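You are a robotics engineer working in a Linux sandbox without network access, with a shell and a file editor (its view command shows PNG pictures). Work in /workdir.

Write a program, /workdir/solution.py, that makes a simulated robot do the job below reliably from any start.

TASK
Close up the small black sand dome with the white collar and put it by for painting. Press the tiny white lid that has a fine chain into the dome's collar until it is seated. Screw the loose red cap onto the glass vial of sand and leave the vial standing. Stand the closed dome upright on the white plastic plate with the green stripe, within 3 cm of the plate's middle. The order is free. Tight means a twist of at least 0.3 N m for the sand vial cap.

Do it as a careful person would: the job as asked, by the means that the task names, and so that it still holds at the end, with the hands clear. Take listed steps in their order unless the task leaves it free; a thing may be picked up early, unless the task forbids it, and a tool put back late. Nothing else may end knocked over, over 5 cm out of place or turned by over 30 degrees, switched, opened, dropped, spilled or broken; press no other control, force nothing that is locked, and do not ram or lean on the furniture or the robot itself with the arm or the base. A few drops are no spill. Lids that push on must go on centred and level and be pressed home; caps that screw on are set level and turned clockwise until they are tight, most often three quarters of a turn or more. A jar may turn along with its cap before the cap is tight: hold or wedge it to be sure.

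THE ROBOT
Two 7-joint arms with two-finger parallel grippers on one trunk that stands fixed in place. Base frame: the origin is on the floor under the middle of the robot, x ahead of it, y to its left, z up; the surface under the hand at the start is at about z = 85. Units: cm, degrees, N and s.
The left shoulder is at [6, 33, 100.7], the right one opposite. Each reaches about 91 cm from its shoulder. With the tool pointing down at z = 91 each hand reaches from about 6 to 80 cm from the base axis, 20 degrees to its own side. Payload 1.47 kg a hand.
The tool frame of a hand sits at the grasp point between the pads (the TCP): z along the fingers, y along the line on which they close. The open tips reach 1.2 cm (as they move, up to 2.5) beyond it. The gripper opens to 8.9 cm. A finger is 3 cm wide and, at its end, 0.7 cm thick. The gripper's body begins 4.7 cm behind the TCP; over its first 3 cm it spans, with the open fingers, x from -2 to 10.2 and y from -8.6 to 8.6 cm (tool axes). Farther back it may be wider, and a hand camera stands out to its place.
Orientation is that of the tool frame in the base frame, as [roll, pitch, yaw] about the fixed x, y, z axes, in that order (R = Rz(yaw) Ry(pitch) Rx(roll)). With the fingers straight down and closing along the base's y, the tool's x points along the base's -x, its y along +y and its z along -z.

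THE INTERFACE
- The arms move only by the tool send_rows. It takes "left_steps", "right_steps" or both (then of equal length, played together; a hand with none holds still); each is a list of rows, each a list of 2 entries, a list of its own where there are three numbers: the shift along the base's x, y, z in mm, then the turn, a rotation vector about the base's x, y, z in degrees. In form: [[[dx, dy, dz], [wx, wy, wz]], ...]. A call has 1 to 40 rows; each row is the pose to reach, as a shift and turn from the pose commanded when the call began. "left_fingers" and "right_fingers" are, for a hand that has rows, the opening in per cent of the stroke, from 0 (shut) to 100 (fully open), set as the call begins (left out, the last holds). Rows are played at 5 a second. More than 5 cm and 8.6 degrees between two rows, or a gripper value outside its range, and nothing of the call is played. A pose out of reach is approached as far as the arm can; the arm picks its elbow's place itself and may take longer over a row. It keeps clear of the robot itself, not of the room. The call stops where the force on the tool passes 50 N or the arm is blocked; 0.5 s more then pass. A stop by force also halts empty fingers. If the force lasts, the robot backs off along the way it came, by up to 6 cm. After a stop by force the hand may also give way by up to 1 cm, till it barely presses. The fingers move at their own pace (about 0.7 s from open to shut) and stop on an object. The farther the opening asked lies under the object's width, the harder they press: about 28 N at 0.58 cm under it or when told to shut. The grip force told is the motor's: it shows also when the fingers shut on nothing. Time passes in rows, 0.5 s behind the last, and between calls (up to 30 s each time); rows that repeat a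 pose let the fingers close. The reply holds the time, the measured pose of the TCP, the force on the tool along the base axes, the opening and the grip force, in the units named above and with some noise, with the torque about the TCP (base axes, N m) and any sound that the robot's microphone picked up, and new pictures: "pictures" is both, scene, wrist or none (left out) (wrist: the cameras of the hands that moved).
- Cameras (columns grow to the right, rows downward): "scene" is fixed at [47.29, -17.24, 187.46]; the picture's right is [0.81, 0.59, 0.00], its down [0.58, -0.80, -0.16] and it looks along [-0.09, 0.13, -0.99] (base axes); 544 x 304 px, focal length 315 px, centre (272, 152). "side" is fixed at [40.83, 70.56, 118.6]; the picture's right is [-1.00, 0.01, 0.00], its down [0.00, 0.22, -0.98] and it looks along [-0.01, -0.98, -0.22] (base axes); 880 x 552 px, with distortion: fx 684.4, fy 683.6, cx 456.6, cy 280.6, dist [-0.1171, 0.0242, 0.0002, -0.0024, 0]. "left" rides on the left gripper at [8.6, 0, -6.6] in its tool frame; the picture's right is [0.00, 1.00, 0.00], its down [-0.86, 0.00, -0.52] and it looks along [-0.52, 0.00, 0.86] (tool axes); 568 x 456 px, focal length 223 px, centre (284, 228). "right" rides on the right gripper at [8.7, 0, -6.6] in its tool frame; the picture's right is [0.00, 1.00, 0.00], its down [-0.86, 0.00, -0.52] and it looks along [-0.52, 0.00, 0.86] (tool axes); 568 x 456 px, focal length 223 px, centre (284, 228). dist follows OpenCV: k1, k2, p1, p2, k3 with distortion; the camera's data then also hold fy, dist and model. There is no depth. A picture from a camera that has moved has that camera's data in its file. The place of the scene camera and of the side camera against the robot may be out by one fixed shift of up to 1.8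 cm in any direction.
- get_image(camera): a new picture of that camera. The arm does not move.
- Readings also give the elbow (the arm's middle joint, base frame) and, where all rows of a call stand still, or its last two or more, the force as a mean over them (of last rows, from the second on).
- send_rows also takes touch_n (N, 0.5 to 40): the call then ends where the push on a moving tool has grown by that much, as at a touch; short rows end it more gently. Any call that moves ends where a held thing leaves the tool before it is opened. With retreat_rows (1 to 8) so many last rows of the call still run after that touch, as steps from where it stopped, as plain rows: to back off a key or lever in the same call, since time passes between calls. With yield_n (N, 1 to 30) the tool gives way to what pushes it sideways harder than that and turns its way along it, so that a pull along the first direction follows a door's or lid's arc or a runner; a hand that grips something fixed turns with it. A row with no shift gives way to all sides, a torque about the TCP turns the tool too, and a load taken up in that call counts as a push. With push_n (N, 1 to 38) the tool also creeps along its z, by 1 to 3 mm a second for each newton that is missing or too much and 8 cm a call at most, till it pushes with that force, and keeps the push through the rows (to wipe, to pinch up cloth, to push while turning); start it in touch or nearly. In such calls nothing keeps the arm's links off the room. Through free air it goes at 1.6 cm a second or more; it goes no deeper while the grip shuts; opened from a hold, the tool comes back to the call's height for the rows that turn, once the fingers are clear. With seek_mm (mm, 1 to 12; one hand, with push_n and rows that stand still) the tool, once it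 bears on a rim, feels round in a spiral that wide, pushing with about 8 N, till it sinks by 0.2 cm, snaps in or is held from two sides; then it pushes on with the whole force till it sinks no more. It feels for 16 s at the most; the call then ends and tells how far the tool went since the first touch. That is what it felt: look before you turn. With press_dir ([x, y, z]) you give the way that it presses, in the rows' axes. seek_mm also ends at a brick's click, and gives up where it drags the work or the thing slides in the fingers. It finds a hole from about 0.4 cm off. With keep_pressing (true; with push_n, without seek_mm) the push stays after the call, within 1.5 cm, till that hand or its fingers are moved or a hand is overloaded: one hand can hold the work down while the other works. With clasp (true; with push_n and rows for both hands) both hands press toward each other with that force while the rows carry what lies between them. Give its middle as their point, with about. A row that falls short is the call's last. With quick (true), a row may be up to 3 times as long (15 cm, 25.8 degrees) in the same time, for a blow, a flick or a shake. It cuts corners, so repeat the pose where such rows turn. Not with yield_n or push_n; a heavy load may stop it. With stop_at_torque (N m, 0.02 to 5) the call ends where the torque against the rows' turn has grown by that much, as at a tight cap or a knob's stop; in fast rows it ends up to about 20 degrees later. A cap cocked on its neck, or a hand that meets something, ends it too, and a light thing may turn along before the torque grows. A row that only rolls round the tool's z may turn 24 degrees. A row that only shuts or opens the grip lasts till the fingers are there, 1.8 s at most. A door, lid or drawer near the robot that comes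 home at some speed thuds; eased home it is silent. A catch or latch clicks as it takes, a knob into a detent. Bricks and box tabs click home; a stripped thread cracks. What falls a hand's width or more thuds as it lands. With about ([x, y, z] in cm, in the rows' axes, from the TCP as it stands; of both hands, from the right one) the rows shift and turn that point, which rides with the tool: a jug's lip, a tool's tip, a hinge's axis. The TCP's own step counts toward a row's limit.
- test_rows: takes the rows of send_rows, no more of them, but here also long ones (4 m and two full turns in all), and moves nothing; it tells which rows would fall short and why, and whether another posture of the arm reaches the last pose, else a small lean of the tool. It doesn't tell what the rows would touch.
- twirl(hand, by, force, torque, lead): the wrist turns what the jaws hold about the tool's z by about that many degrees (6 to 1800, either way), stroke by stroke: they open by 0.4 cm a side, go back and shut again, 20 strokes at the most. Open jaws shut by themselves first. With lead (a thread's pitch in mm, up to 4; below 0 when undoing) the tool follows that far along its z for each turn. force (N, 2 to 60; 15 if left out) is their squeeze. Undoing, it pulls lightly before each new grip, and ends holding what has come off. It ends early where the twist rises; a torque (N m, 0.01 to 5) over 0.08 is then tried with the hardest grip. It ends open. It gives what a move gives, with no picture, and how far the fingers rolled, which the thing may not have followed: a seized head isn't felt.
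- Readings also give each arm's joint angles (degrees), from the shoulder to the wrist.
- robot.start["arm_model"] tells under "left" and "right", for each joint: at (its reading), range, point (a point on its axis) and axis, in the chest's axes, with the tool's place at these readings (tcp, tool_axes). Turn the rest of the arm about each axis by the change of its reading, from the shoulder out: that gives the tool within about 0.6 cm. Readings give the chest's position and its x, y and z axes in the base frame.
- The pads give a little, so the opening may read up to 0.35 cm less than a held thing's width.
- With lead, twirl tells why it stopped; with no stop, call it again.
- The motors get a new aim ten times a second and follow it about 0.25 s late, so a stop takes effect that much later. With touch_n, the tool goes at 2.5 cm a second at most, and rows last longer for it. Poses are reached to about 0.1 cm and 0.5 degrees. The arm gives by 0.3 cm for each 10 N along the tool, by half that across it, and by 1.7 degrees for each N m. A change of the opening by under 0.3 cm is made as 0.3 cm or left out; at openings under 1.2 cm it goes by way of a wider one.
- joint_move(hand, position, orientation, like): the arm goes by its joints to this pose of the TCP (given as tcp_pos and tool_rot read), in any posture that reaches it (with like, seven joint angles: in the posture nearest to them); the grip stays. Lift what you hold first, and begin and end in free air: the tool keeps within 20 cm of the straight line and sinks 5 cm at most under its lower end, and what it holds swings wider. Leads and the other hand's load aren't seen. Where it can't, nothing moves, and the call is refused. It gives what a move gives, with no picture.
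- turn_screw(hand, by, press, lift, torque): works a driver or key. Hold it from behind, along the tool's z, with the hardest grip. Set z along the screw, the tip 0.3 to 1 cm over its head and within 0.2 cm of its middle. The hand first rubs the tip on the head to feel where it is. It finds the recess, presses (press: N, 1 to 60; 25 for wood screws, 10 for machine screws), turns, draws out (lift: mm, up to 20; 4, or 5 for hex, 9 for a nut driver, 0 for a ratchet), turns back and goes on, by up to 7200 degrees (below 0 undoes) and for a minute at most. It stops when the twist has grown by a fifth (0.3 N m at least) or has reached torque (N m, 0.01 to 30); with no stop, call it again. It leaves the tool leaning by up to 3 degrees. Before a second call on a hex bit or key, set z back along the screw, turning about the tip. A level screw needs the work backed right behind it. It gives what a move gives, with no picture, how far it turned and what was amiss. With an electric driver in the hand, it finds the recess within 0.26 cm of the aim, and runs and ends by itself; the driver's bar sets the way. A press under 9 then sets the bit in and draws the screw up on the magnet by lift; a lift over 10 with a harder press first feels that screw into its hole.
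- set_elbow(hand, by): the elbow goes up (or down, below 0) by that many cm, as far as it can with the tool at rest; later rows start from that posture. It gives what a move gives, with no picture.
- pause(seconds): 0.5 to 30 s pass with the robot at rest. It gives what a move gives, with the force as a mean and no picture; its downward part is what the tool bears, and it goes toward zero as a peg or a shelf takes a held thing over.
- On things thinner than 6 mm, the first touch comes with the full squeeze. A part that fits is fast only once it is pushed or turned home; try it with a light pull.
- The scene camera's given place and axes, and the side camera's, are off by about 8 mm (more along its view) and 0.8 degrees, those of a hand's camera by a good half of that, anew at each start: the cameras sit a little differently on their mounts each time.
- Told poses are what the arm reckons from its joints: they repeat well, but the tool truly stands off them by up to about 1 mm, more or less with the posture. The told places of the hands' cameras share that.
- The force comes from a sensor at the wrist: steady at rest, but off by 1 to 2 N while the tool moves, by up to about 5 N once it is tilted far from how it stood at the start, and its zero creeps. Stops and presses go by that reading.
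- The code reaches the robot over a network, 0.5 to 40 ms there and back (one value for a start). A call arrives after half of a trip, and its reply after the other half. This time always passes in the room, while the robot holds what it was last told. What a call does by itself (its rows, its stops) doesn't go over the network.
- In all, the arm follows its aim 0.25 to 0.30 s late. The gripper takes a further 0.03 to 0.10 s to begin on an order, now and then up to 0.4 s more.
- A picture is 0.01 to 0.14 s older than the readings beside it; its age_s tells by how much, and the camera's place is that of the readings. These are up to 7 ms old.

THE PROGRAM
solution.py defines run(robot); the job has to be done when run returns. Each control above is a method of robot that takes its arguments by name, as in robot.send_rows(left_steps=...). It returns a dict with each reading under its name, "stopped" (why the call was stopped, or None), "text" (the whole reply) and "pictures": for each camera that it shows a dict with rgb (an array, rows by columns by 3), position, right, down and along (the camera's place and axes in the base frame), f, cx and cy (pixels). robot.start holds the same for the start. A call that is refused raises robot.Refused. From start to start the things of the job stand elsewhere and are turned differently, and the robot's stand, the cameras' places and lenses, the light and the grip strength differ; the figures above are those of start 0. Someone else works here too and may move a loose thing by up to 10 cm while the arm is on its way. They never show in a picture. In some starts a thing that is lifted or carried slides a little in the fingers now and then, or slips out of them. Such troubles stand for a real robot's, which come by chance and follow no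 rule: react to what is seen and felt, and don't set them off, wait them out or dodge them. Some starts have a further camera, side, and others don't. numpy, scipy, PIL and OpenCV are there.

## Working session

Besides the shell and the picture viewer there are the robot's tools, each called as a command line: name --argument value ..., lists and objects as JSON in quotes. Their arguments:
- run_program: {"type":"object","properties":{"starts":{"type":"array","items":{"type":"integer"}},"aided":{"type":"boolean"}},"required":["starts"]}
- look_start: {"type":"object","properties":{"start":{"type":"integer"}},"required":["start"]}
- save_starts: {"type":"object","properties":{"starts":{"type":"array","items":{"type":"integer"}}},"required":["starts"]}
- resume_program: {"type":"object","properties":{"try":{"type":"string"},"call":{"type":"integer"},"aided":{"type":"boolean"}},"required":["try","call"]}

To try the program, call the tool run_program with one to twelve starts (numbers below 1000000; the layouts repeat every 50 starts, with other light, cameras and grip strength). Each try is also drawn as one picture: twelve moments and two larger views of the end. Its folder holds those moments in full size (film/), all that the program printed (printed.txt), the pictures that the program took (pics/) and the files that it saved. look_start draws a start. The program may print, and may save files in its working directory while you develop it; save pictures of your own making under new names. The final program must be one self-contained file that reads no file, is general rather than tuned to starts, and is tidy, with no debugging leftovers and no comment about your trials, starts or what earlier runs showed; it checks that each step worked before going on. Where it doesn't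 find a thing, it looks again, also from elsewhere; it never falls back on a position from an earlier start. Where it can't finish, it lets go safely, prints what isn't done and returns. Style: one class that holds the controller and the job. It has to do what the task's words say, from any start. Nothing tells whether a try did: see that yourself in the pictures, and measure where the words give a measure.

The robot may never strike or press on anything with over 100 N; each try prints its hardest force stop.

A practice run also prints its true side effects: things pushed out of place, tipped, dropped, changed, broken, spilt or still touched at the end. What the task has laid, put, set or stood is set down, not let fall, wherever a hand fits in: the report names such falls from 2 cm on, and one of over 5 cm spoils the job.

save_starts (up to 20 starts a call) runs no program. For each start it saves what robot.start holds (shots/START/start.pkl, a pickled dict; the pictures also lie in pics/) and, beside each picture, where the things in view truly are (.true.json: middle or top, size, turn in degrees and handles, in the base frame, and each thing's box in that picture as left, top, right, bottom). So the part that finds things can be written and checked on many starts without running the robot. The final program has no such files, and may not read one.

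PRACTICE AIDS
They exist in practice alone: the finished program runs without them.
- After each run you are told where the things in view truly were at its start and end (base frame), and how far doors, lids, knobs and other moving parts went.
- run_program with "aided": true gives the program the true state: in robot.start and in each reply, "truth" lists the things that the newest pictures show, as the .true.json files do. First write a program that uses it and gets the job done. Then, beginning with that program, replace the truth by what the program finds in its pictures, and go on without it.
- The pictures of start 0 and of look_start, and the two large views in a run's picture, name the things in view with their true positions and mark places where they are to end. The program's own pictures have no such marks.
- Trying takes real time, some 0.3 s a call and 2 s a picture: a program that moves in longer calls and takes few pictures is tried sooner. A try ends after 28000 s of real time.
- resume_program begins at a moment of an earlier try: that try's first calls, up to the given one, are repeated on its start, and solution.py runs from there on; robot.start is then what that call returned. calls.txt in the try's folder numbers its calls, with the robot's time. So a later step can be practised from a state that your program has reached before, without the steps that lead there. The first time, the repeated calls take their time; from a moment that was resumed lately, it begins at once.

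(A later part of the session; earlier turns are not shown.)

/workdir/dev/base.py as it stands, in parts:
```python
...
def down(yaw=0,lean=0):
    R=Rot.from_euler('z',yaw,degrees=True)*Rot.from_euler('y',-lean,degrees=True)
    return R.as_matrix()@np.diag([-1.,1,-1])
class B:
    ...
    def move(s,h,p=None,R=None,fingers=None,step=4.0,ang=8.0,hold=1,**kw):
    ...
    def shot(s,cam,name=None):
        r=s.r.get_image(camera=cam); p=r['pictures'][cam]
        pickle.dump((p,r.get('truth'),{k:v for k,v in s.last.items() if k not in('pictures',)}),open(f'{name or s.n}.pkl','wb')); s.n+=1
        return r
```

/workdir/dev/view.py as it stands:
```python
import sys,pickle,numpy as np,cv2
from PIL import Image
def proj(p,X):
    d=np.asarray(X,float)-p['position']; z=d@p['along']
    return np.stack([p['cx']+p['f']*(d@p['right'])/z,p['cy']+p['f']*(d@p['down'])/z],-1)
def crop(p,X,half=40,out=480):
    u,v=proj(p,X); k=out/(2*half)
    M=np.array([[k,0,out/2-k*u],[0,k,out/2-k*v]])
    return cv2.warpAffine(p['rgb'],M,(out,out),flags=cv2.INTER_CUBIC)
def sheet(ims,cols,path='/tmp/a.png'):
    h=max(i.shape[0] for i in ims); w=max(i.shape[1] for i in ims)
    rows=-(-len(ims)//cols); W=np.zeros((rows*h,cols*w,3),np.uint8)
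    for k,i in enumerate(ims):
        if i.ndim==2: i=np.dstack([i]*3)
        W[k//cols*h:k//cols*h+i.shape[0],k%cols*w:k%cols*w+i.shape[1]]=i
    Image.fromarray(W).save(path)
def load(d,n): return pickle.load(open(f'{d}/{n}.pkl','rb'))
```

View /tmp/a.png

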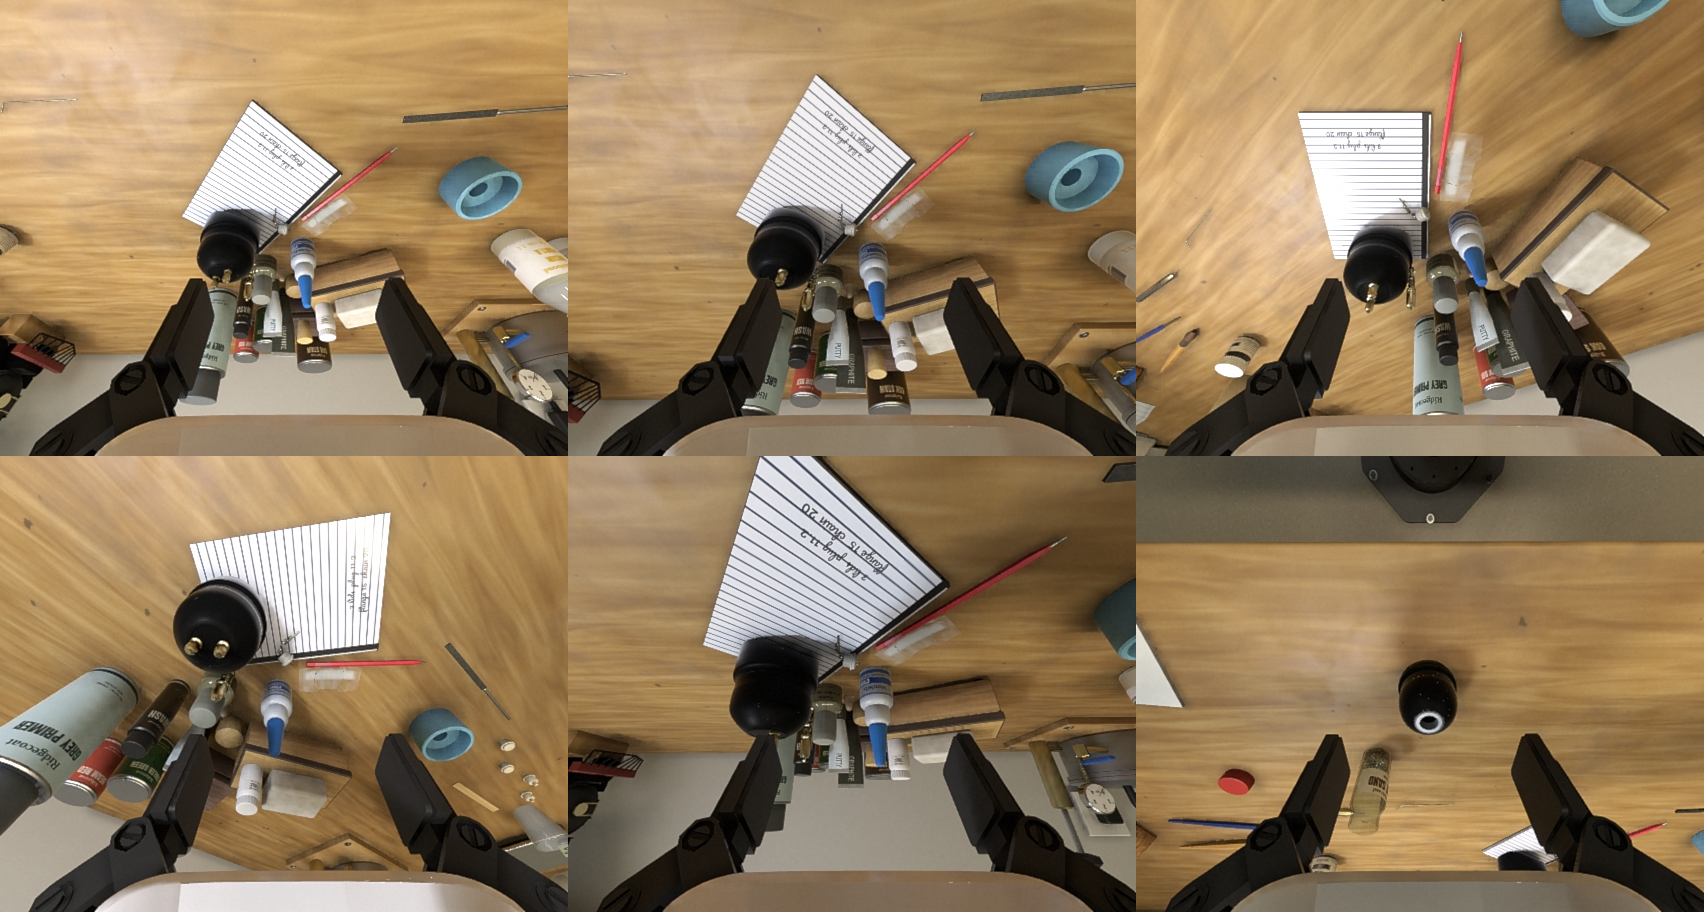

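View /tmp/b.png

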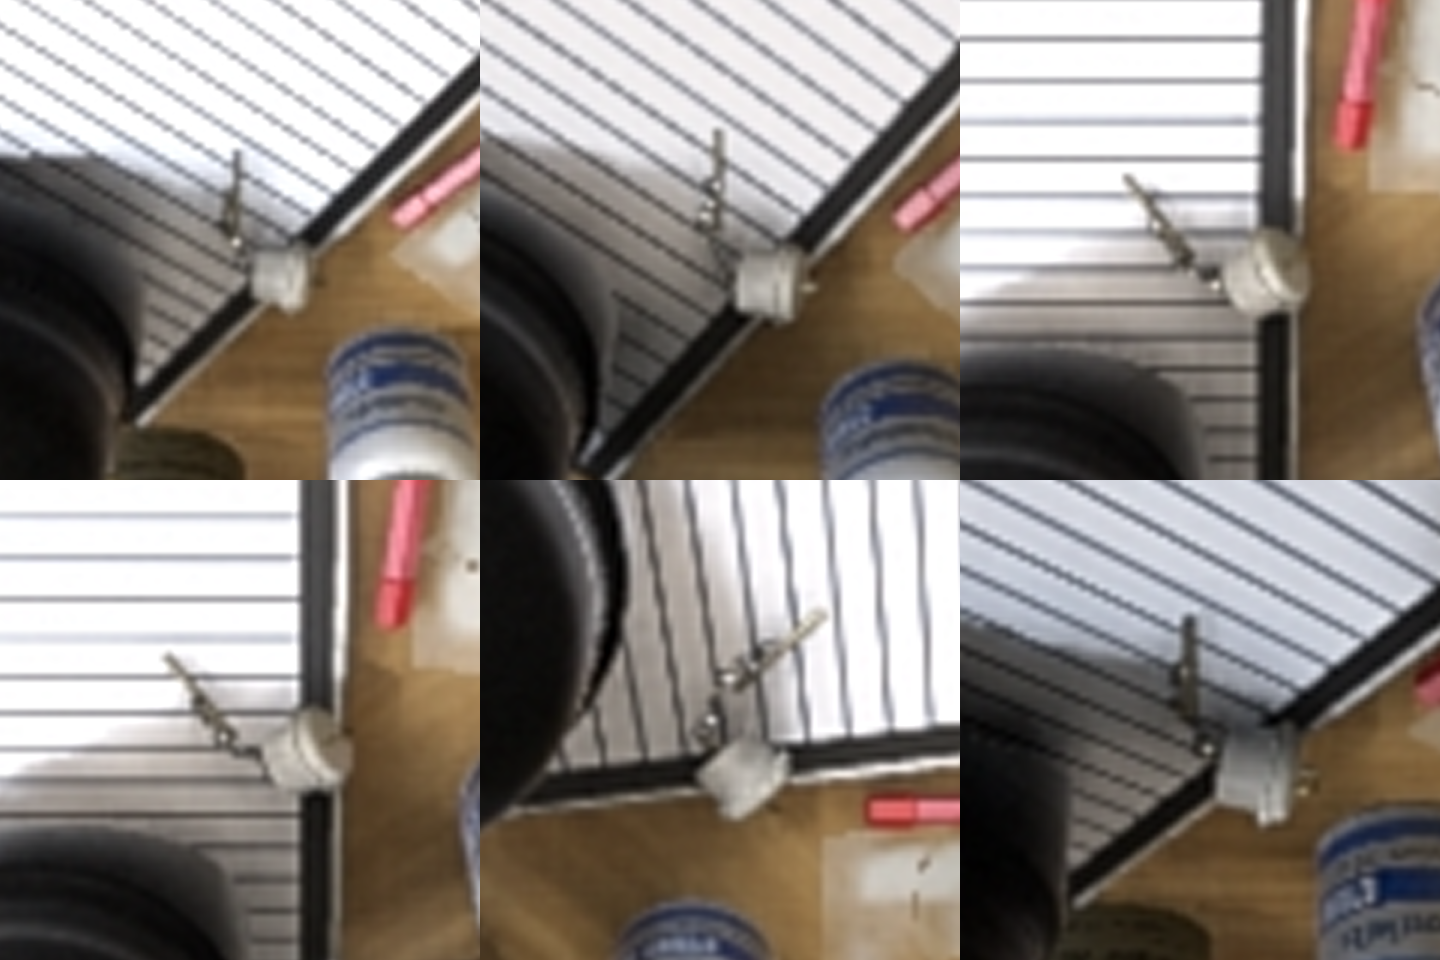

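```bash
cd /workdir/dev; cat > ba.py <<'E'
import numpy as np, cv2, itertools
from scipy.spatial.transform import Rotation as Rot
from scipy.optimize import least_squares
def camR(p): 
    M=np.column_stack([p['right'],p['down'],p['along']]).astype(float)
    U,_,V=np.linalg.svd(M); return U@V
def corrected(p,x):
    R=camR(p); q=dict(p); q['position']=np.asarray(p['position'])+R@x[:3]
    R=R@Rot.from_rotvec(x[3:6]).as_matrix(); q['right'],q['down'],q['along']=R.T
    if len(x)>6: q['f']=p['f']*(1+x[6])
    return q
def rays(p,uv):
    uv=np.atleast_2d(uv); d=np.column_stack([(uv[:,0]-p['cx'])/p['f'],(uv[:,1]-p['cy'])/p['f'],np.ones(len(uv))])@camR(p).T
    return d/np.linalg.norm(d,axis=1)[:,None]
def feats(p):
    g=cv2.cvtColor(p['rgb'],cv2.COLOR_RGB2GRAY); g=cv2.resize(g,None,fx=2,fy=2,interpolation=cv2.INTER_CUBIC)
    k,d=cv2.SIFT_create(4000,contrastThreshold=0.01,enable_precise_upscale=True).detectAndCompute(g,None)
    uv=(np.array([a.pt for a in k])+.5)/2-.5
    return uv,d
def calib(ps,usef=False,off=0.0):
    F=[feats(p) for p in ps]; M=[]
    for i,j in itertools.combinations(range(len(ps)),2):
        m=cv2.BFMatcher().knnMatch(F[i][1],F[j][1],k=2)
        m=[a for a,b in m if a.distance<.75*b.distance]
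        a=F[i][0][[x.queryIdx for x in m]]; b=F[j][0][[x.trainIdx for x in m]]
        k=np.linalg.norm(a-b,axis=1)>3
        if k.sum()>5 and np.linalg.norm(np.subtract(ps[i]['position'],ps[j]['position']))>1: M.append((i,j,a[k]+off,b[k]+off))
    def res(x,full=False):
        out=[]
        for i,j,a,b in M:
            p,q=corrected(ps[i],x),corrected(ps[j],x)
            r,s=rays(p,a),rays(q,b); t=q['position']-p['position']
            n1=np.cross(t,r); n2=np.cross(t,s)
            out.append(p['f']*np.einsum('ij,ij->i',n1,s)/np.sqrt((n1**2).sum(1)+(n2**2).sum(1)))
        return np.concatenate(out)
    x=np.zeros(7 if usef else 6)
    for sc in (3,1,.3):
        r=least_squares(res,x,loss='cauchy',f_scale=sc,x_scale=np.r_[1,1,1,.03,.03,.03,.03][:len(x)]); x=r.x
    e=res(x); print('n',len(e),'inl',(abs(e)<1).sum(),'med',np.median(abs(e[abs(e)<1])),'x',x[:3].round(3),np.degrees(x[3:6]).round(3),x[6:])
    return x
def tri(ps,uvs):
    A=np.zeros((3,3));b=np.zeros(3)
    for p,uv in zip(ps,uvs):
        d=rays(p,uv)[0];Q=np.eye(3)-np.outer(d,d);A+=Q;b+=Q@p['position']
    return np.linalg.solve(A,b)
E
python3 - <<'E'
from view import *; from ba import *
import time
d='../runs/003_start11'
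ps=[load(d,i)[0] for i in range(9)]
for off in (0,.5):
  t=time.time();x=calib(ps,off=off);print(time.time()-t)
  calib(ps,True,off=off)
calib([ps[i] for i in (0,2,3,5)],off=.5);calib([ps[i] for i in (1,4,5,6)],off=.5)
np.save('x11.npy',x)
ps=[load(d,i)[0] for i in range(11)]
sheet([crop(corrected(ps[7],x),[39.6,-3.4,88],45),crop(corrected(ps[8],x),[47.6,-8.1,88.5],60),crop(ps[9],[51,-23,86],45)],3)
E
```

```text
n 4920 inl 1858 med 0.17944550239886037 x [-0.507 -0.317 -0.647] [-0.296 -0.168  0.275] []
7.0799055099487305
n 4920 inl 4920 med 1.6903842588265983e-14 x [-0.651 13.99  -8.92 ] [13.619 -3.192  4.351] [-1.]
n 4920 inl 1859 med 0.17645337237585798 x [-0.515 -0.336 -0.628] [-0.212 -0.254  0.293] []
7.2021803855896
n 4920 inl 4920 med 8.395811535432629e-15 x [-0.605 12.83  -6.605] [13.873 -3.219  4.281] [-1.]
n 1072 inl 533 med 0.1635985014140168 x [-0.517 -0.35  -0.612] [-0.181 -0.272  0.343] []
n 881 inl 404 med 0.1289121921884435 x [-0.477 -0.292 -0.606] [-0.161 -0.329  0.447] []/workdir/dev/ba.py:13: RuntimeWarning: divide by zero encountered in divide
  uv=np.atleast_2d(uv); d=np.column_stack([(uv[:,0]-p['cx'])/p['f'],(uv[:,1]-p['cy'])/p['f'],np.ones(len(uv))])@camR(p).T
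/workdir/dev/ba.py:13: RuntimeWarning: invalid value encountered in matmul
  uv=np.atleast_2d(uv); d=np.column_stack([(uv[:,0]-p['cx'])/p['f'],(uv[:,1]-p['cy'])/p['f'],np.ones(len(uv))])@camR(p).T
```

View /tmp/a.png

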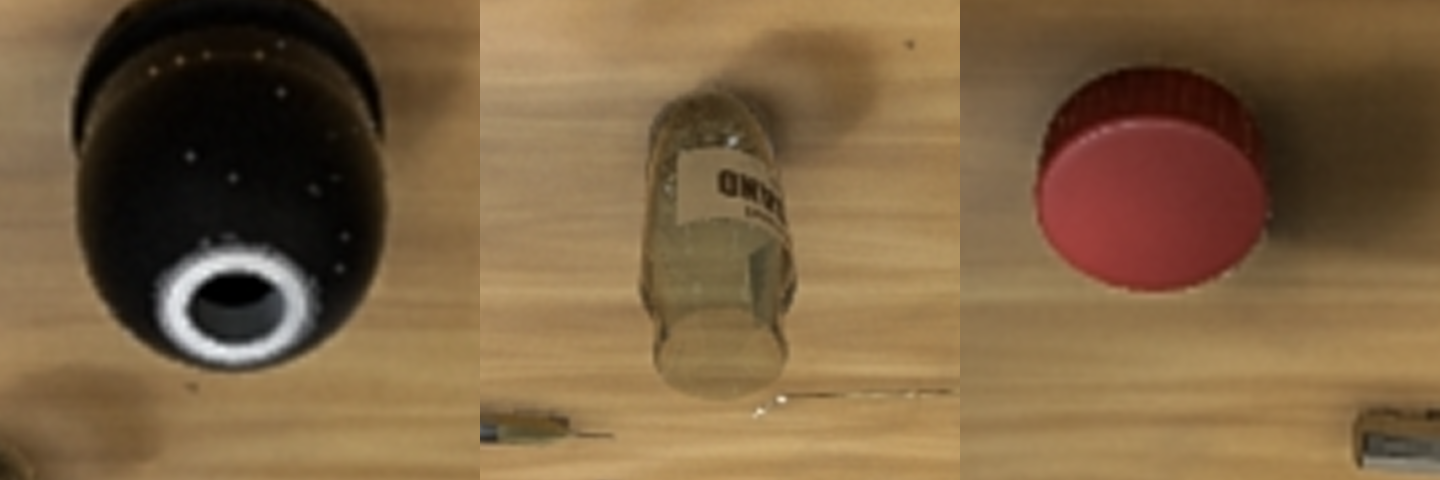

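```bash
cd /workdir/dev; cat >> view.py <<'E'
def circ(c,a,r,n=48):
    a=np.asarray(a,float);a=a/np.linalg.norm(a);e=np.cross(a,[1,0.1,0.2]);e/=np.linalg.norm(e);f=np.cross(a,e)
    t=np.linspace(0,2*np.pi,n)[:,None]; return np.asarray(c)+r*(np.cos(t)*e+np.sin(t)*f)
def over(p,X,curves,halfcm=2.,out=480,cols=None,gamma=1):
    z=(np.asarray(X)-p['position'])@p['along']; half=halfcm*p['f']/z
    u,v=proj(p,X); k=out/(2*half)
    M=np.array([[k,0,out/2-k*(u-.5)],[0,k,out/2-k*(v-.5)]])
    im=cv2.warpAffine(p['rgb'],M,(out,out),flags=cv2.INTER_CUBIC)
    if gamma!=1: im=(255*(im/255.)**gamma).astype(np.uint8)
    for n,c in enumerate(curves):
        q=(proj(p,np.atleast_2d(c))-[u,v])*k+out/2
        col=[(255,0,0),(0,255,0),(0,128,255),(255,255,0),(255,0,255),(0,255,255)][n%6]
        if len(q)==1: cv2.circle(im,tuple(q[0].round().astype(int)),2,col,-1)
        else:
            for w in q: cv2.circle(im,tuple((w*16).round().astype(int)),14,col,-1,cv2.LINE_AA,4)
    return im
E
python3 - <<'E'
from view import *; from ba import *
d='../runs/003_start11'; x=np.load('x11.npy')
ps=[corrected(load(d,i)[0],x) for i in range(7)]
c=np.array([68.6,16.3,86.0]); 
az=np.radians(82);t=np.radians(76);a=np.array([np.cos(az)*np.sin(t),np.sin(az)*np.sin(t),np.cos(t)])
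cur=[circ(c+a*.45,a,.72,24),circ(c+a*.15,a,.72,24),circ(c-a*.65,a,.56,24),[66.9,15.3,85.6]]
sheet([over(ps[i],c,[],1.7,400) for i in (2,3,5,6)]+[over(ps[i],c,cur,1.7,400) for i in (2,3,5,6)],4)
E
```

```text
(no output)
```

View /tmp/a.png

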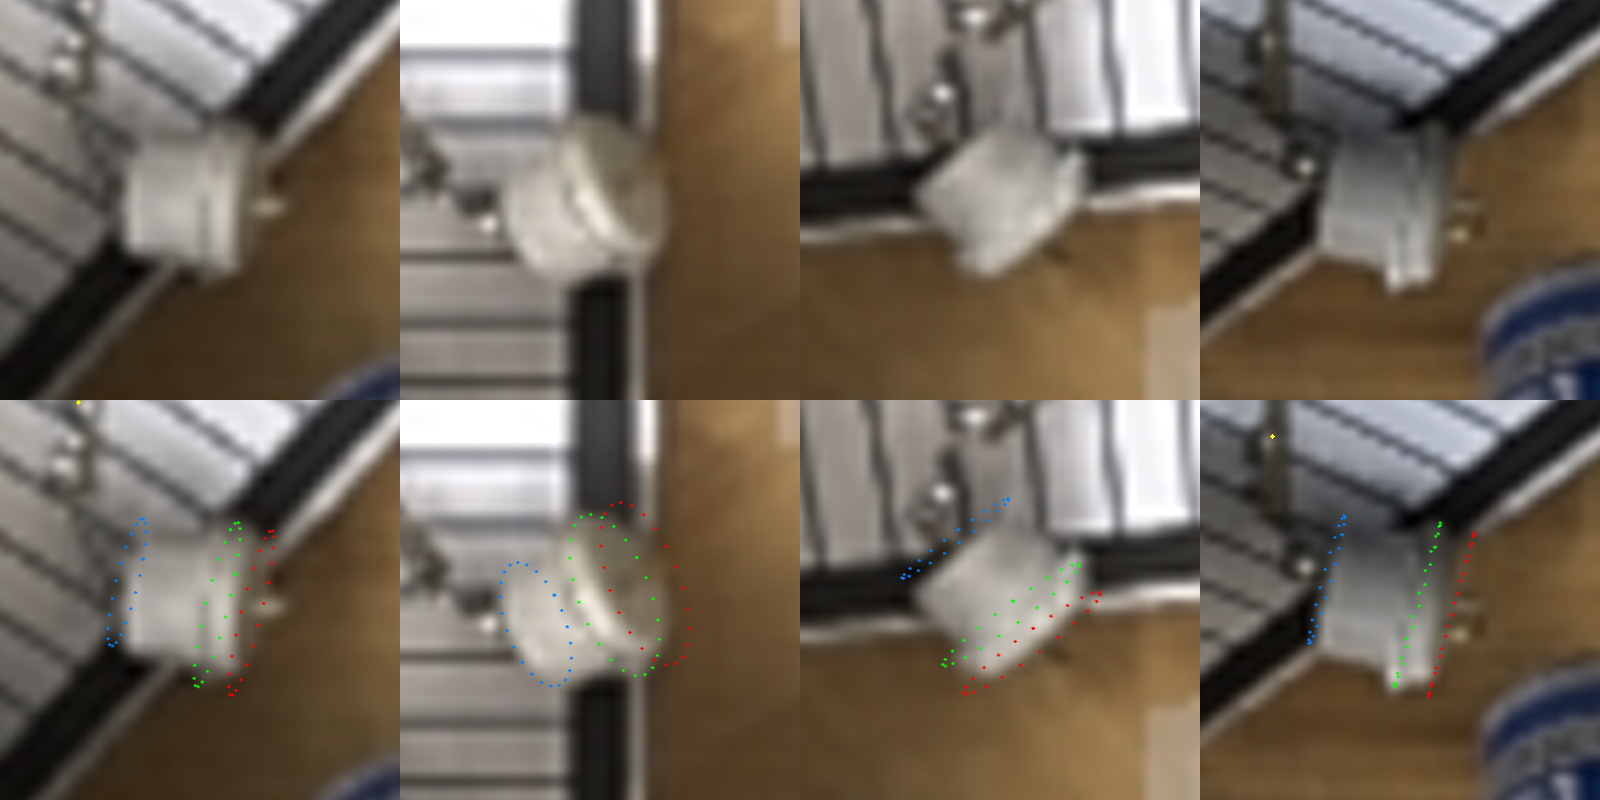

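```bash
cd /workdir; cat > dev/e2.py <<'E'
def run(robot):
    b=B(robot)
    b.move('left',[41,30,108],down(0,0),fingers=16); b.shot('side'); b.shot('left')
    b.move('left',[41,30,108],down(90,0),fingers=16); b.shot('side')
    b.move('left',[41,30,108],down(90,0),fingers=40,hold=5); b.shot('side')
    b.move('left',[41,30,108],down(90,0),fingers=100,hold=5); b.shot('side')
    b.move('left',[41,30,108],down(0,0),fingers=0,hold=5); b.shot('left')
    print(b.last['text'])
    r=robot.test_rows(left_steps=[[[300,0,-200],[0,0,0]],[[400,0,-200],[0,0,0]],[[500,0,-200],[0,0,0]]]); print(r)
E
cat dev/base.py dev/e2.py > solution.py
```

```text
(no output)
```

run_program --starts '[0]'

```text
start 0: the program ran to its end; ended at 13 s after 12 calls; force stops 0; side effects: none; picture: runs/004_start0/film.png
truly, at the start (base frame, cm): sand dome middle [36.9, 5.0, 87.2], turned -89.0 degrees; sand vial middle [33.6, -18.5, 88.3], turned 174.0 degrees; styrene plate middle [45.9, -35.5, 85.2], turned 99.0 degrees; sand vial cap middle [51.0, -23.0, 85.5], turned -90.0 degrees; brass wire offcut middle [56.0, -3.5, 85.2], turned -88.0 degrees; fine paint brush middle [59.9, -27.3, 85.3], turned 82.0 degrees; pin vice middle [56.7, -15.3, 85.4], turned 84.0 degrees; soft dusting brush middle [64.5, -29.0, 85.5], turned 96.0 degrees; sanding block middle [61.0, -45.0, 86.5], turned -82.0 degrees; engine black jar lid middle [70.0, -18.0, 88.8], turned -90.0 degrees; ruled memo pad middle [64.7, 13.5, 85.2], turned -128.0 degrees
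truly, at the end (base frame, cm): sand dome middle [36.9, 5.0, 87.2], turned -89.0 degrees; sand vial middle [33.6, -18.5, 88.3], turned 174.0 degrees; styrene plate middle [45.9, -35.5, 85.2], turned 99.0 degrees; needle file middle [56.7, 33.5, 85.1], turned -86.0 degrees; silicone lid mould middle [63.0, 35.0, 86.6], turned -90.0 degrees; lid blank middle [58.0, 44.0, 85.5], turned -90.0 degrees; red marking pen middle [63.7, 22.6, 85.3], turned 136.0 degrees; sand vial cap middle [51.0, -23.0, 85.5], turned -90.0 degrees; lid blank middle [59.5, 48.5, 85.5], turned -90.0 degrees; small parts bag middle [67.4, 21.4, 85.2]; part-a bottle cap middle [71.5, 45.0, 95.8], turned -80.0 degrees; raw lid casting middle [58.0, 53.5, 85.7], turned -90.0 degrees; ruled memo pad middle [64.7, 13.5, 85.2], turned -128.0 degrees; glue cap middle [72.2, 18.7, 92.0], turned -78.0 degrees; lid chain toggle middle [66.9, 15.4, 85.6], turned to -9.2 degrees (shut 0.0, open 110.0); chained dome lid middle [68.6, 16.3, 86.0], turned 19.0 degrees
truly, parts that move: lid chain toggle turns from 0 (shut) to 110 (open) degrees: -9.2 at the start, -9.2 to -9.2 on the way, -9.2 at the end
move left [ 41.  30. 108.] -> [40.97, 30.05, 108.01] [179.9, 0.0, -180.0] F [-0.2, -0.1, -0.1] gap 1.44 0.0 
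move left [ 41.  30. 108.] -> [41.02, 30.01, 107.98] [179.9, 0.1, -89.9] F [0.1, -0.1, -0.1] gap 1.44 0.1 
move left [ 41.  30. 108.] -> [40.95, 29.97, 108.0] [-179.8, -0.3, -90.0] F [0.0, 0.0, 0.2] gap 3.52 0.1 
move left [ 41.  30. 108.] -> [41.06, 30.02, 107.98] [179.8, 0.2, -90.0] F [0.2, -0.1, -0.1] gap 8.88 0.0 
move left [ 41.  30. 108.] -> [41.03, 29.98, 108.03] [-179.8, 0.0, -179.9] F [-0.1, 0.1, -0.2] gap 0.0 22.6 
clock: 13.2
left_tcp_pos: [41.03, 29.98, 108.03]
left_tool_rot: [-179.8, 0.0, -179.9]
left_contact_force: [-0.1, 0.1, -0.2]
left_mean force: [-0.01, -0.03, -0.15]
left_ft_torque: [-0.01, -0.01, 0.0]
left_finger_gap: 0.0
left_finger_force: 22.6
left_joint angles: [29.7, -26.4, -19.2, 122.0, -8.3, 83.2, -166.6]
left_elbow: [-0.59, 38.71, 129.18]
right_tcp_pos: [35.88, -29.25, 115.12]
right_tool_rot: [179.9, 0.1, 180.0]
right_contact_force: [0.1, 0.1, 0.0]
right_mean force: [0.14, 0.13, 0.15]
right_ft_torque: [-0.03, 0.01, 0.0]
right_finger_gap: 8.88
right_finger_force: 0.1
right_joint angles: [74.1, -46.6, -36.1, 113.3, -26.4, 105.5, -140.0]
right_elbow: [3.92, -51.51, 123.9]
left joints allow a turn about the tool's z of: [10.0, -360.0]
chest position: [0.0, 0.01, 100.7]
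chest axes: [[1.0, 0.0, 0.0], [0.0, 1.0, 0.0], [0.0, 0.0, 1.0]]
{'stopped': None, 'text': 'left hand would fall short: row 2, 3 (row 2: joint 1 at its end (1 is at the shoulder); short by 3.8 cm and 0.0 degrees; no clear posture reaches the last pose from here)', 'left hand would fall short': 'row 2, 3 (row 2: joint 1 at its end (1 is at the shoulder); short by 3.8 cm and 0.0 degrees; no clear posture reaches the last pose from here)', 'pictures': {}}
```

```bash
cd /workdir/dev; python3 - <<'E'
from view import *; from ba import *
d='../runs/004_start0'
out=[]
for i in (0,2,3,4):
    p,_,L=load(d,i); T=np.array(L['left_tcp_pos'])
    k=30; xs=np.arange(-330,330)/k; zs=np.arange(-540,120)/k
    X,Z=np.meshgrid(xs,zs); P=np.stack([T[0]-X,np.full_like(X,T[1]),T[2]-Z],-1)
    R=camR(p); c=(P-p['position'])@R
    uv,_=cv2.projectPoints(c.reshape(-1,3),np.zeros(3),np.zeros(3),np.array([[p['f'],0,p['cx']],[0,p['fy'],p['cy']],[0,0,1.]]),np.array(p['dist'],float))
    uv=uv.reshape(*X.shape,2).astype(np.float32)
    im=cv2.remap(p['rgb'],uv[...,0],uv[...,1],cv2.INTER_CUBIC); im=(255*(im/255.)**.6).astype(np.uint8)
    for a in range(-10,11,2):
        for b in range(-16,4,2): cv2.circle(im,(330+a*k,540+b*k),2,(255,0,0) if a and b else (0,0,255),-1)
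    out.append(im)
sheet(out,2)
E
```

```text
(no output)
```

View /tmp/a.png

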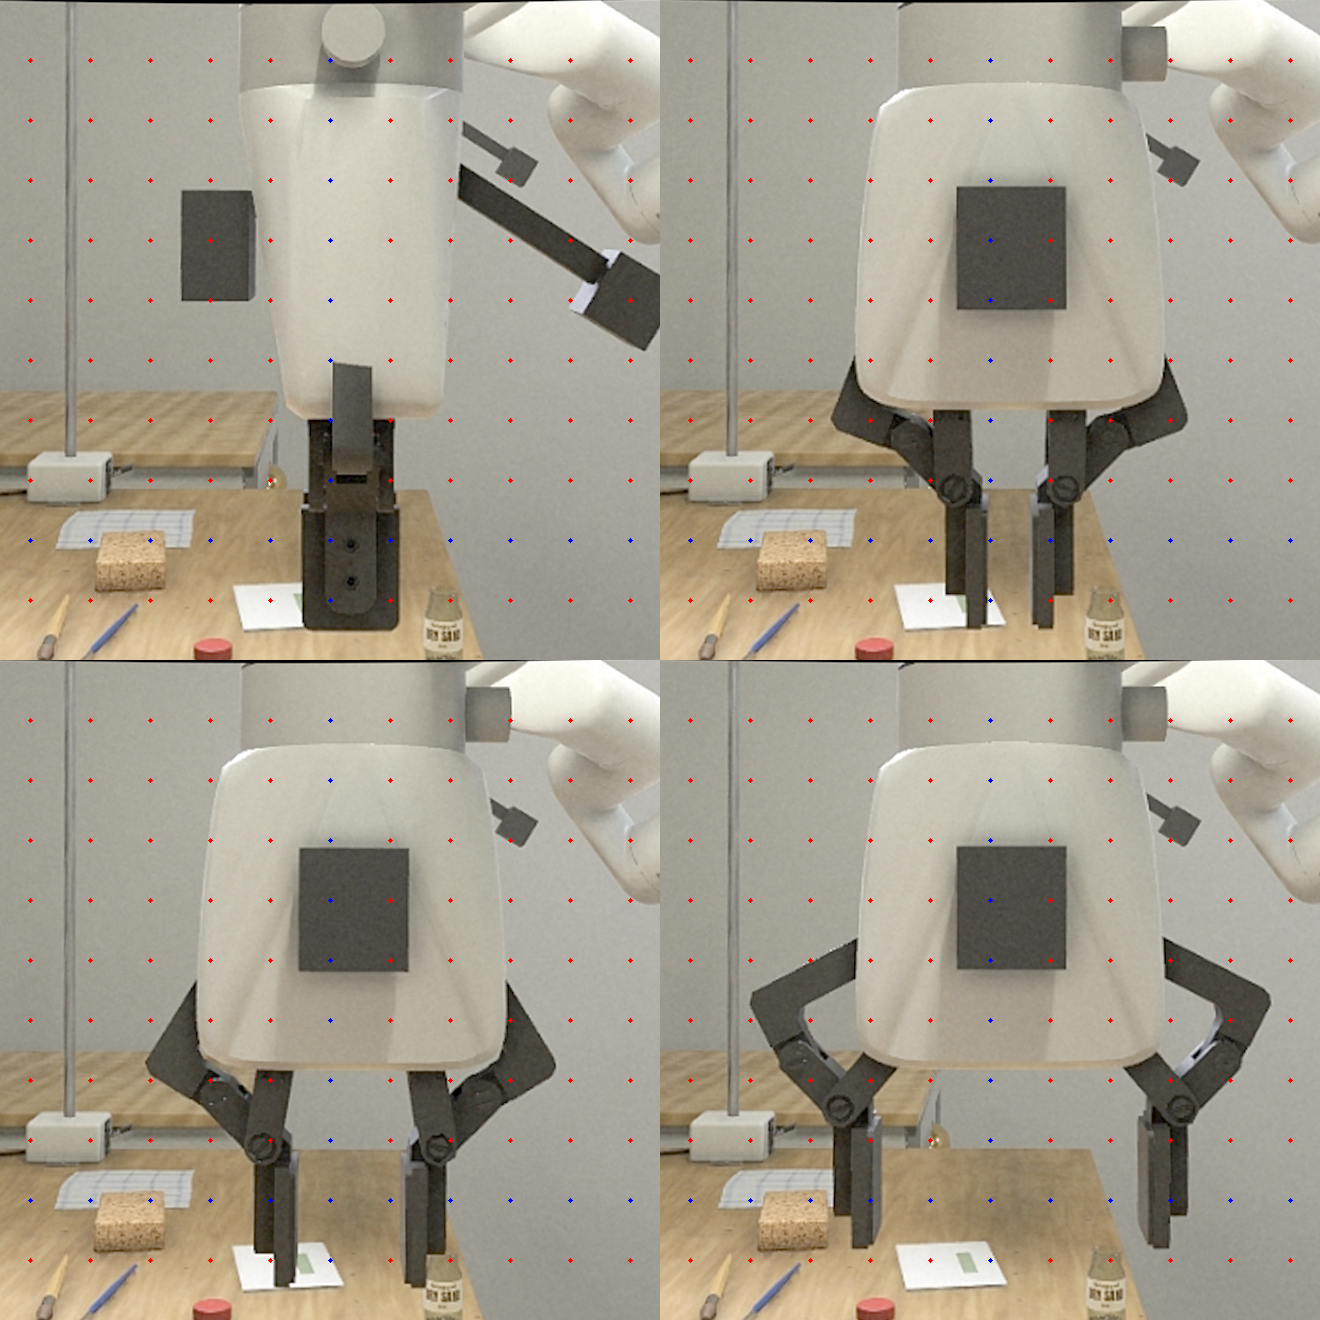

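```bash
cd /workdir/dev; python3 - <<'E'
from view import *; from ba import *
d='../runs/003_start11'; x=np.load('x11.npy')
ps=[corrected(load(d,i)[0],x) for i in range(7)]
Z=[0,0,1]
cur=[circ([72.2,18.7,85+h],Z,r,30) for h,r in ((0,1.5),(3.6,1.5),(4.6,.9),(5.4,.85),(8.7,.35))]+[circ([69.4,10.6,85+h],Z,r,60) for h,r in ((.4,3.2),(3,3.2),(5,2.9),(6.5,2.2))]+[circ([75.6,13.7,85+h],Z,r,30) for h,r in ((0,1.6),(6,1.1))]
sheet([over(ps[i],[71,16,88],cur,8,540) for i in (2,3,5)],3)
E
```

```text
(no output)
```

View /tmp/a.png

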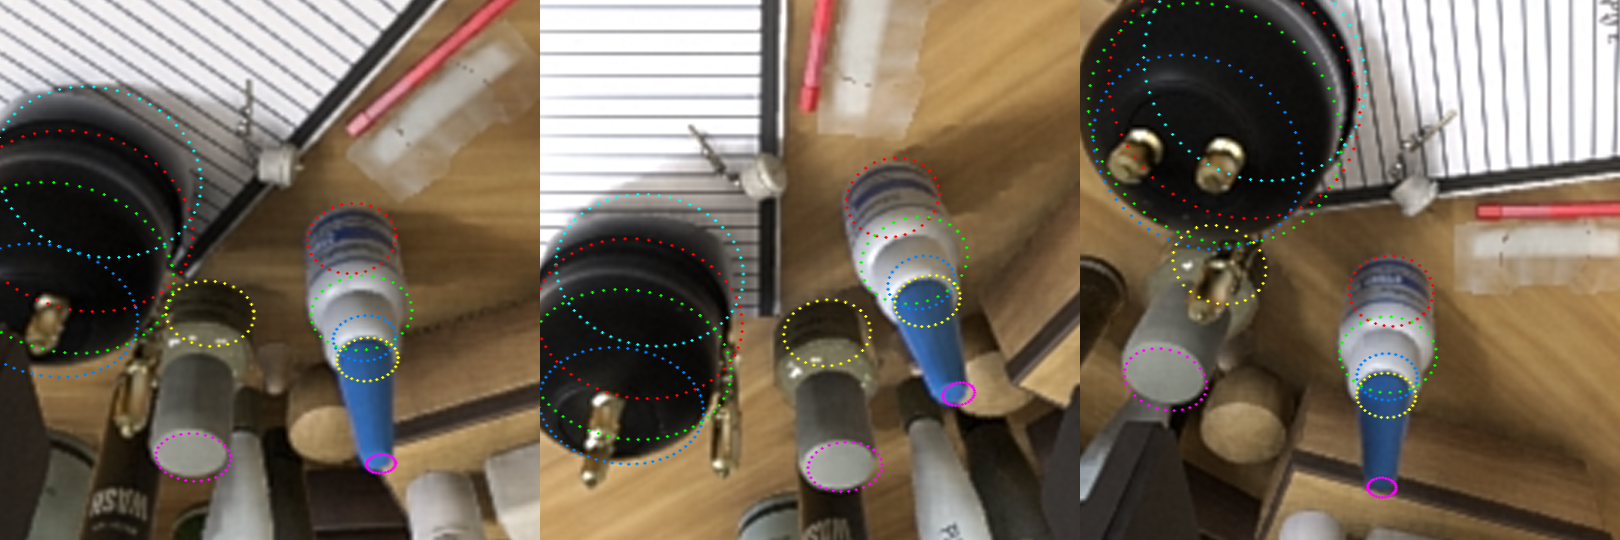

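```bash
cd /workdir/dev; cat > geo.py <<'E'
import numpy as np
from scipy.spatial.transform import Rotation as Rot
def box(x0,x1,y0,y1,z0,z1,s=.25):
    g=[np.linspace(a,b,max(2,int(np.ceil(abs(b-a)/s))+1)) for a,b in((x0,x1),(y0,y1),(z0,z1))]
    P=np.stack(np.meshgrid(*g,indexing='ij'),-1); m=np.ones(P.shape[:3],bool); m[1:-1,1:-1,1:-1]=False
    return P[m]
def tipz(gap): return 1.2+np.sqrt(5.5**2-((gap-1.8)/2)**2)-4.2
def hand(gap):
    g=gap/2;t=tipz(gap)
    f=[box(-1.5,1.5,g,g+.7,t-3.8,t),box(-.8,.8,g+.7,g+1.35,t-4.5,t-1.0),box(-1.4,1.4,g+.3,g+1.8,t-6.5,t-3.8,.4)]
    for k in np.linspace(0,1,12): f.append(box(-.6,.6,g+1.5+3.6*k,g+1.6+3.6*k,t-4.7-1.9*k,t-5.7-1.9*k,.4))
    f=np.vstack(f); f=np.vstack([f,f*[1,-1,1]])
    return np.vstack([f,box(-2.3,2.3,-5.1,5.1,-8,-4.6,.5),box(-3.7,3.7,-5,5,-17,-8,.7),box(-5.6,-3.3,-1.7,1.7,-12,-8.3,.5),box(7.4,11,-1.3,1.3,-10,-6.4,.5)])
def rev(P,c,prof):
    h=P[:,2]-85;r=np.hypot(P[:,0]-c[0],P[:,1]-c[1]);pr=np.array(prof)
    hs=np.linspace(pr[0,0],pr[-1,0],60);rs=np.interp(hs,pr[:,0],pr[:,1])
    return np.min(np.hypot(np.maximum(r[:,None]-rs,0),h[:,None]-hs),1)
def clear(P):
    return [rev(P,(72.2,18.7),[(0,1.5),(3.1,1.5),(4,.95),(5.3,.9),(5.4,.75),(8.7,.38)]).min(),
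      rev(P,(69.3,10.4),[(0,3),(3,3),(5,2.8),(6.5,2.2),(7.4,.6),(8.5,.6)]).min()]
def floor(P):
    n=np.array([np.cos(np.radians(52)),np.sin(np.radians(52))])
    on=((P[:,:2]-[64.7,13.5])@n)<5.3
    return (P[:,2]-np.where(on,85.4,85)).min()
E
python3 - <<'E'
from geo import *
F=np.array([68.6,16.5,86.1]); H=hand(1.9)
for psi in (0,8):
 for th in (20,35,45,55,65):
  for ph in (0,5,10,15):
    R=(Rot.from_euler('z',psi-3,degrees=True)*Rot.from_euler('y',-ph,degrees=True)*Rot.from_euler('x',-th,degrees=True)*Rot.from_euler('z',90,degrees=True)).as_matrix()@np.diag([-1.,1,-1])
    u,w=.35,.25
    L=np.array([-1.5+u,0,tipz(1.9)-w]); P=(H-L)@R.T+F
    print(psi,th,ph,np.round(clear(P),2),round(floor(P),2),end=' | ')
  print()
E
```

```text
0 20 0 [0.05 0.48] 0.35 | 0 20 5 [0.01 0.48] 0.2 | 0 20 10 [0.04 0.48] 0.06 | 0 20 15 [0.01 0.48] -0.07 | 
0 35 0 [0.   0.74] 0.29 | 0 35 5 [0.   0.74] 0.15 | 0 35 10 [0.   0.74] 0.01 | 0 35 15 [0.   0.74] -0.12 | 
0 45 0 [0.   1.01] 0.28 | 0 45 5 [0.01 1.  ] 0.13 | 0 45 10 [0.   1.01] -0.0 | 0 45 15 [0.01 1.01] -0.14 | 
0 55 0 [0.   1.34] 0.27 | 0 55 5 [0.02 1.35] 0.13 | 0 55 10 [0.01 1.36] -0.01 | 0 55 15 [0.23 1.37] -0.14 | 
0 65 0 [0.   1.74] 0.28 | 0 65 5 [0.01 1.75] 0.13 | 0 65 10 [0.01 1.76] -0.0 | 0 65 15 [0.05 1.77] -0.14 | 
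8 20 0 [0.   0.65] 0.35 | 8 20 5 [0.   0.63] 0.2 | 8 20 10 [0.   0.62] 0.06 | 8 20 15 [0.   0.61] -0.07 | 
8 35 0 [0.  0.9] 0.29 | 8 35 5 [0.   0.88] 0.15 | 8 35 10 [0.   0.86] 0.01 | 8 35 15 [0.01 0.85] -0.12 | 
8 45 0 [0.02 1.16] 0.28 | 8 45 5 [0.05 1.14] 0.13 | 8 45 10 [0.22 1.12] -0.0 | 8 45 15 [0.47 1.1 ] -0.14 | 
8 55 0 [0.01 1.49] 0.27 | 8 55 5 [0.15 1.47] 0.13 | 8 55 10 [0.31 1.45] -0.01 | 8 55 15 [0.48 1.44] -0.14 | 
8 65 0 [0.   1.89] 0.28 | 8 65 5 [0.11 1.86] 0.13 | 8 65 10 [0.23 1.85] -0.0 | 8 65 15 [0.37 1.84] -0.14 | 
```

```bash
cd /workdir/dev; python3 - <<'E'
from geo import *
F=np.array([68.6,16.5,86.1]); H=hand(1.9)
for psi in (10,14,18,25):
 for th in (50,60,66):
  for ph in (0,4,8):
    R=(Rot.from_euler('z',psi-3,degrees=True)*Rot.from_euler('y',-ph,degrees=True)*Rot.from_euler('x',-th,degrees=True)*Rot.from_euler('z',90,degrees=True)).as_matrix()@np.diag([-1.,1,-1])
    u,w=.35,.25
    L=np.array([-1.5+u,0,tipz(1.9)-w]); P=(H-L)@R.T+F
    print(psi,th,ph,np.round(clear(P)[0],2),round(floor(P),2),end=' | ')
  print()
print('transport')
for az in (60,75,90,105,120,135,150,165):
  best=[]
  H=hand(2.3)
  for lean in (-30,-20,-10,0,10,20,30):
   for ph in (-10,0,10):
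    for u in (-1,-.5,0,.5,1):
     R=(Rot.from_euler('z',az-90,degrees=True)*Rot.from_euler('x',ph,degrees=True)*Rot.from_euler('y',-lean,degrees=True)).as_matrix()@np.diag([-1.,1,-1])
     L=np.array([u,0,tipz(2.3)-.3]); P=(H-L)@R.T+[68.6,16.3,86.05]
     if floor(P)>.1: best.append((round(min(clear(P)),2),lean,ph,u,round(floor(P),2)))
  print(az,sorted(best)[-2:])
E
```

```text
10 50 0 0.05 0.27 | 10 50 4 0.18 0.16 | 10 50 8 0.32 0.05 | 
10 60 0 0.05 0.27 | 10 60 4 0.15 0.16 | 10 60 8 0.26 0.05 | 
10 66 0 0.05 0.28 | 10 66 4 0.13 0.16 | 10 66 8 0.23 0.05 | 
14 50 0 0.15 0.27 | 14 50 4 0.28 0.16 | 14 50 8 0.4 0.05 | 
14 60 0 0.16 0.27 | 14 60 4 0.26 0.16 | 14 60 8 0.35 0.05 | 
14 66 0 0.15 0.28 | 14 66 4 0.24 0.16 | 14 66 8 0.32 0.05 | 
18 50 0 0.25 0.27 | 18 50 4 0.35 0.16 | 18 50 8 0.46 0.05 | 
18 60 0 0.25 0.27 | 18 60 4 0.33 0.16 | 18 60 8 0.42 0.05 | 
18 66 0 0.25 0.28 | 18 66 4 0.32 0.16 | 18 66 8 0.4 0.05 | 
25 50 0 0.36 0.27 | 25 50 4 0.44 0.16 | 25 50 8 0.52 0.05 | 
25 60 0 0.36 0.27 | 25 60 4 0.42 0.16 | 25 60 8 0.49 0.05 | 
25 66 0 0.36 0.28 | 25 66 4 0.42 0.16 | 25 66 8 0.48 0.05 | 
transport
60 [(np.float64(0.18), 0, 0, -1, np.float64(0.35)), (np.float64(0.25), 10, -10, 0, np.float64(0.18))]
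75 [(np.float64(0.04), 10, 0, 0.5, np.float64(0.18)), (np.float64(0.3), 0, 0, -1, np.float64(0.35))]
90 [(np.float64(0.03), -10, -10, -0.5, np.float64(0.2)), (np.float64(0.14), -10, -10, -1, np.float64(0.2))]
105 [(np.float64(0.24), -10, -10, -1, np.float64(0.12)), (np.float64(0.54), -10, -10, -0.5, np.float64(0.12))]
120 [(np.float64(0.06), 0, 0, 0.5, np.float64(0.35)), (np.float64(0.33), 0, 0, 1, np.float64(0.35))]
135 [(np.float64(0.27), 0, 0, 1, np.float64(0.35)), (np.float64(0.42), 0, 0, 0.5, np.float64(0.35))]
150 [(np.float64(0.38), 0, 0, 0.5, np.float64(0.35)), (np.float64(0.57), 0, 0, 0, np.float64(0.35))]
165 [(np.float64(0.49), 0, 0, 0, np.float64(0.35)), (np.float64(0.54), 0, 0, -0.5, np.float64(0.35))]
```

```bash
cd /workdir/dev; cat >> view.py <<'E'
def ortho(p,x0,x1,y0,y1,z,k=20,grid=5):
    X,Y=np.meshgrid(np.arange(x1,x0,-1/k),np.arange(y1,y0,-1/k),indexing='ij')
    uv=(proj(p,np.stack([X,Y,np.full_like(X,z)],-1))-.5).astype(np.float32)
    im=cv2.remap(p['rgb'],uv[...,0],uv[...,1],cv2.INTER_CUBIC)
    if grid:
        for a in np.arange(np.ceil(x0/grid)*grid,x1,grid):
            for b in np.arange(np.ceil(y0/grid)*grid,y1,grid):
                q=(int((y1-b)*k),int((x1-a)*k)); cv2.circle(im,q,2,(255,0,0),-1)
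                if a%10==0 and b%10==0: cv2.putText(im,f'{a:.0f},{b:.0f}',q,0,.4,(0,0,255),1)
    return im
E
python3 - <<'E'
from view import *; from ba import *
d='../runs/003_start11'; x=np.load('x11.npy')
ps=[corrected(load(d,i)[0],x) for i in range(7)]
sheet([ortho(ps[i],48,88,5,60,85,14) for i in (0,3)],2)
E
```

```text
(no output)
```

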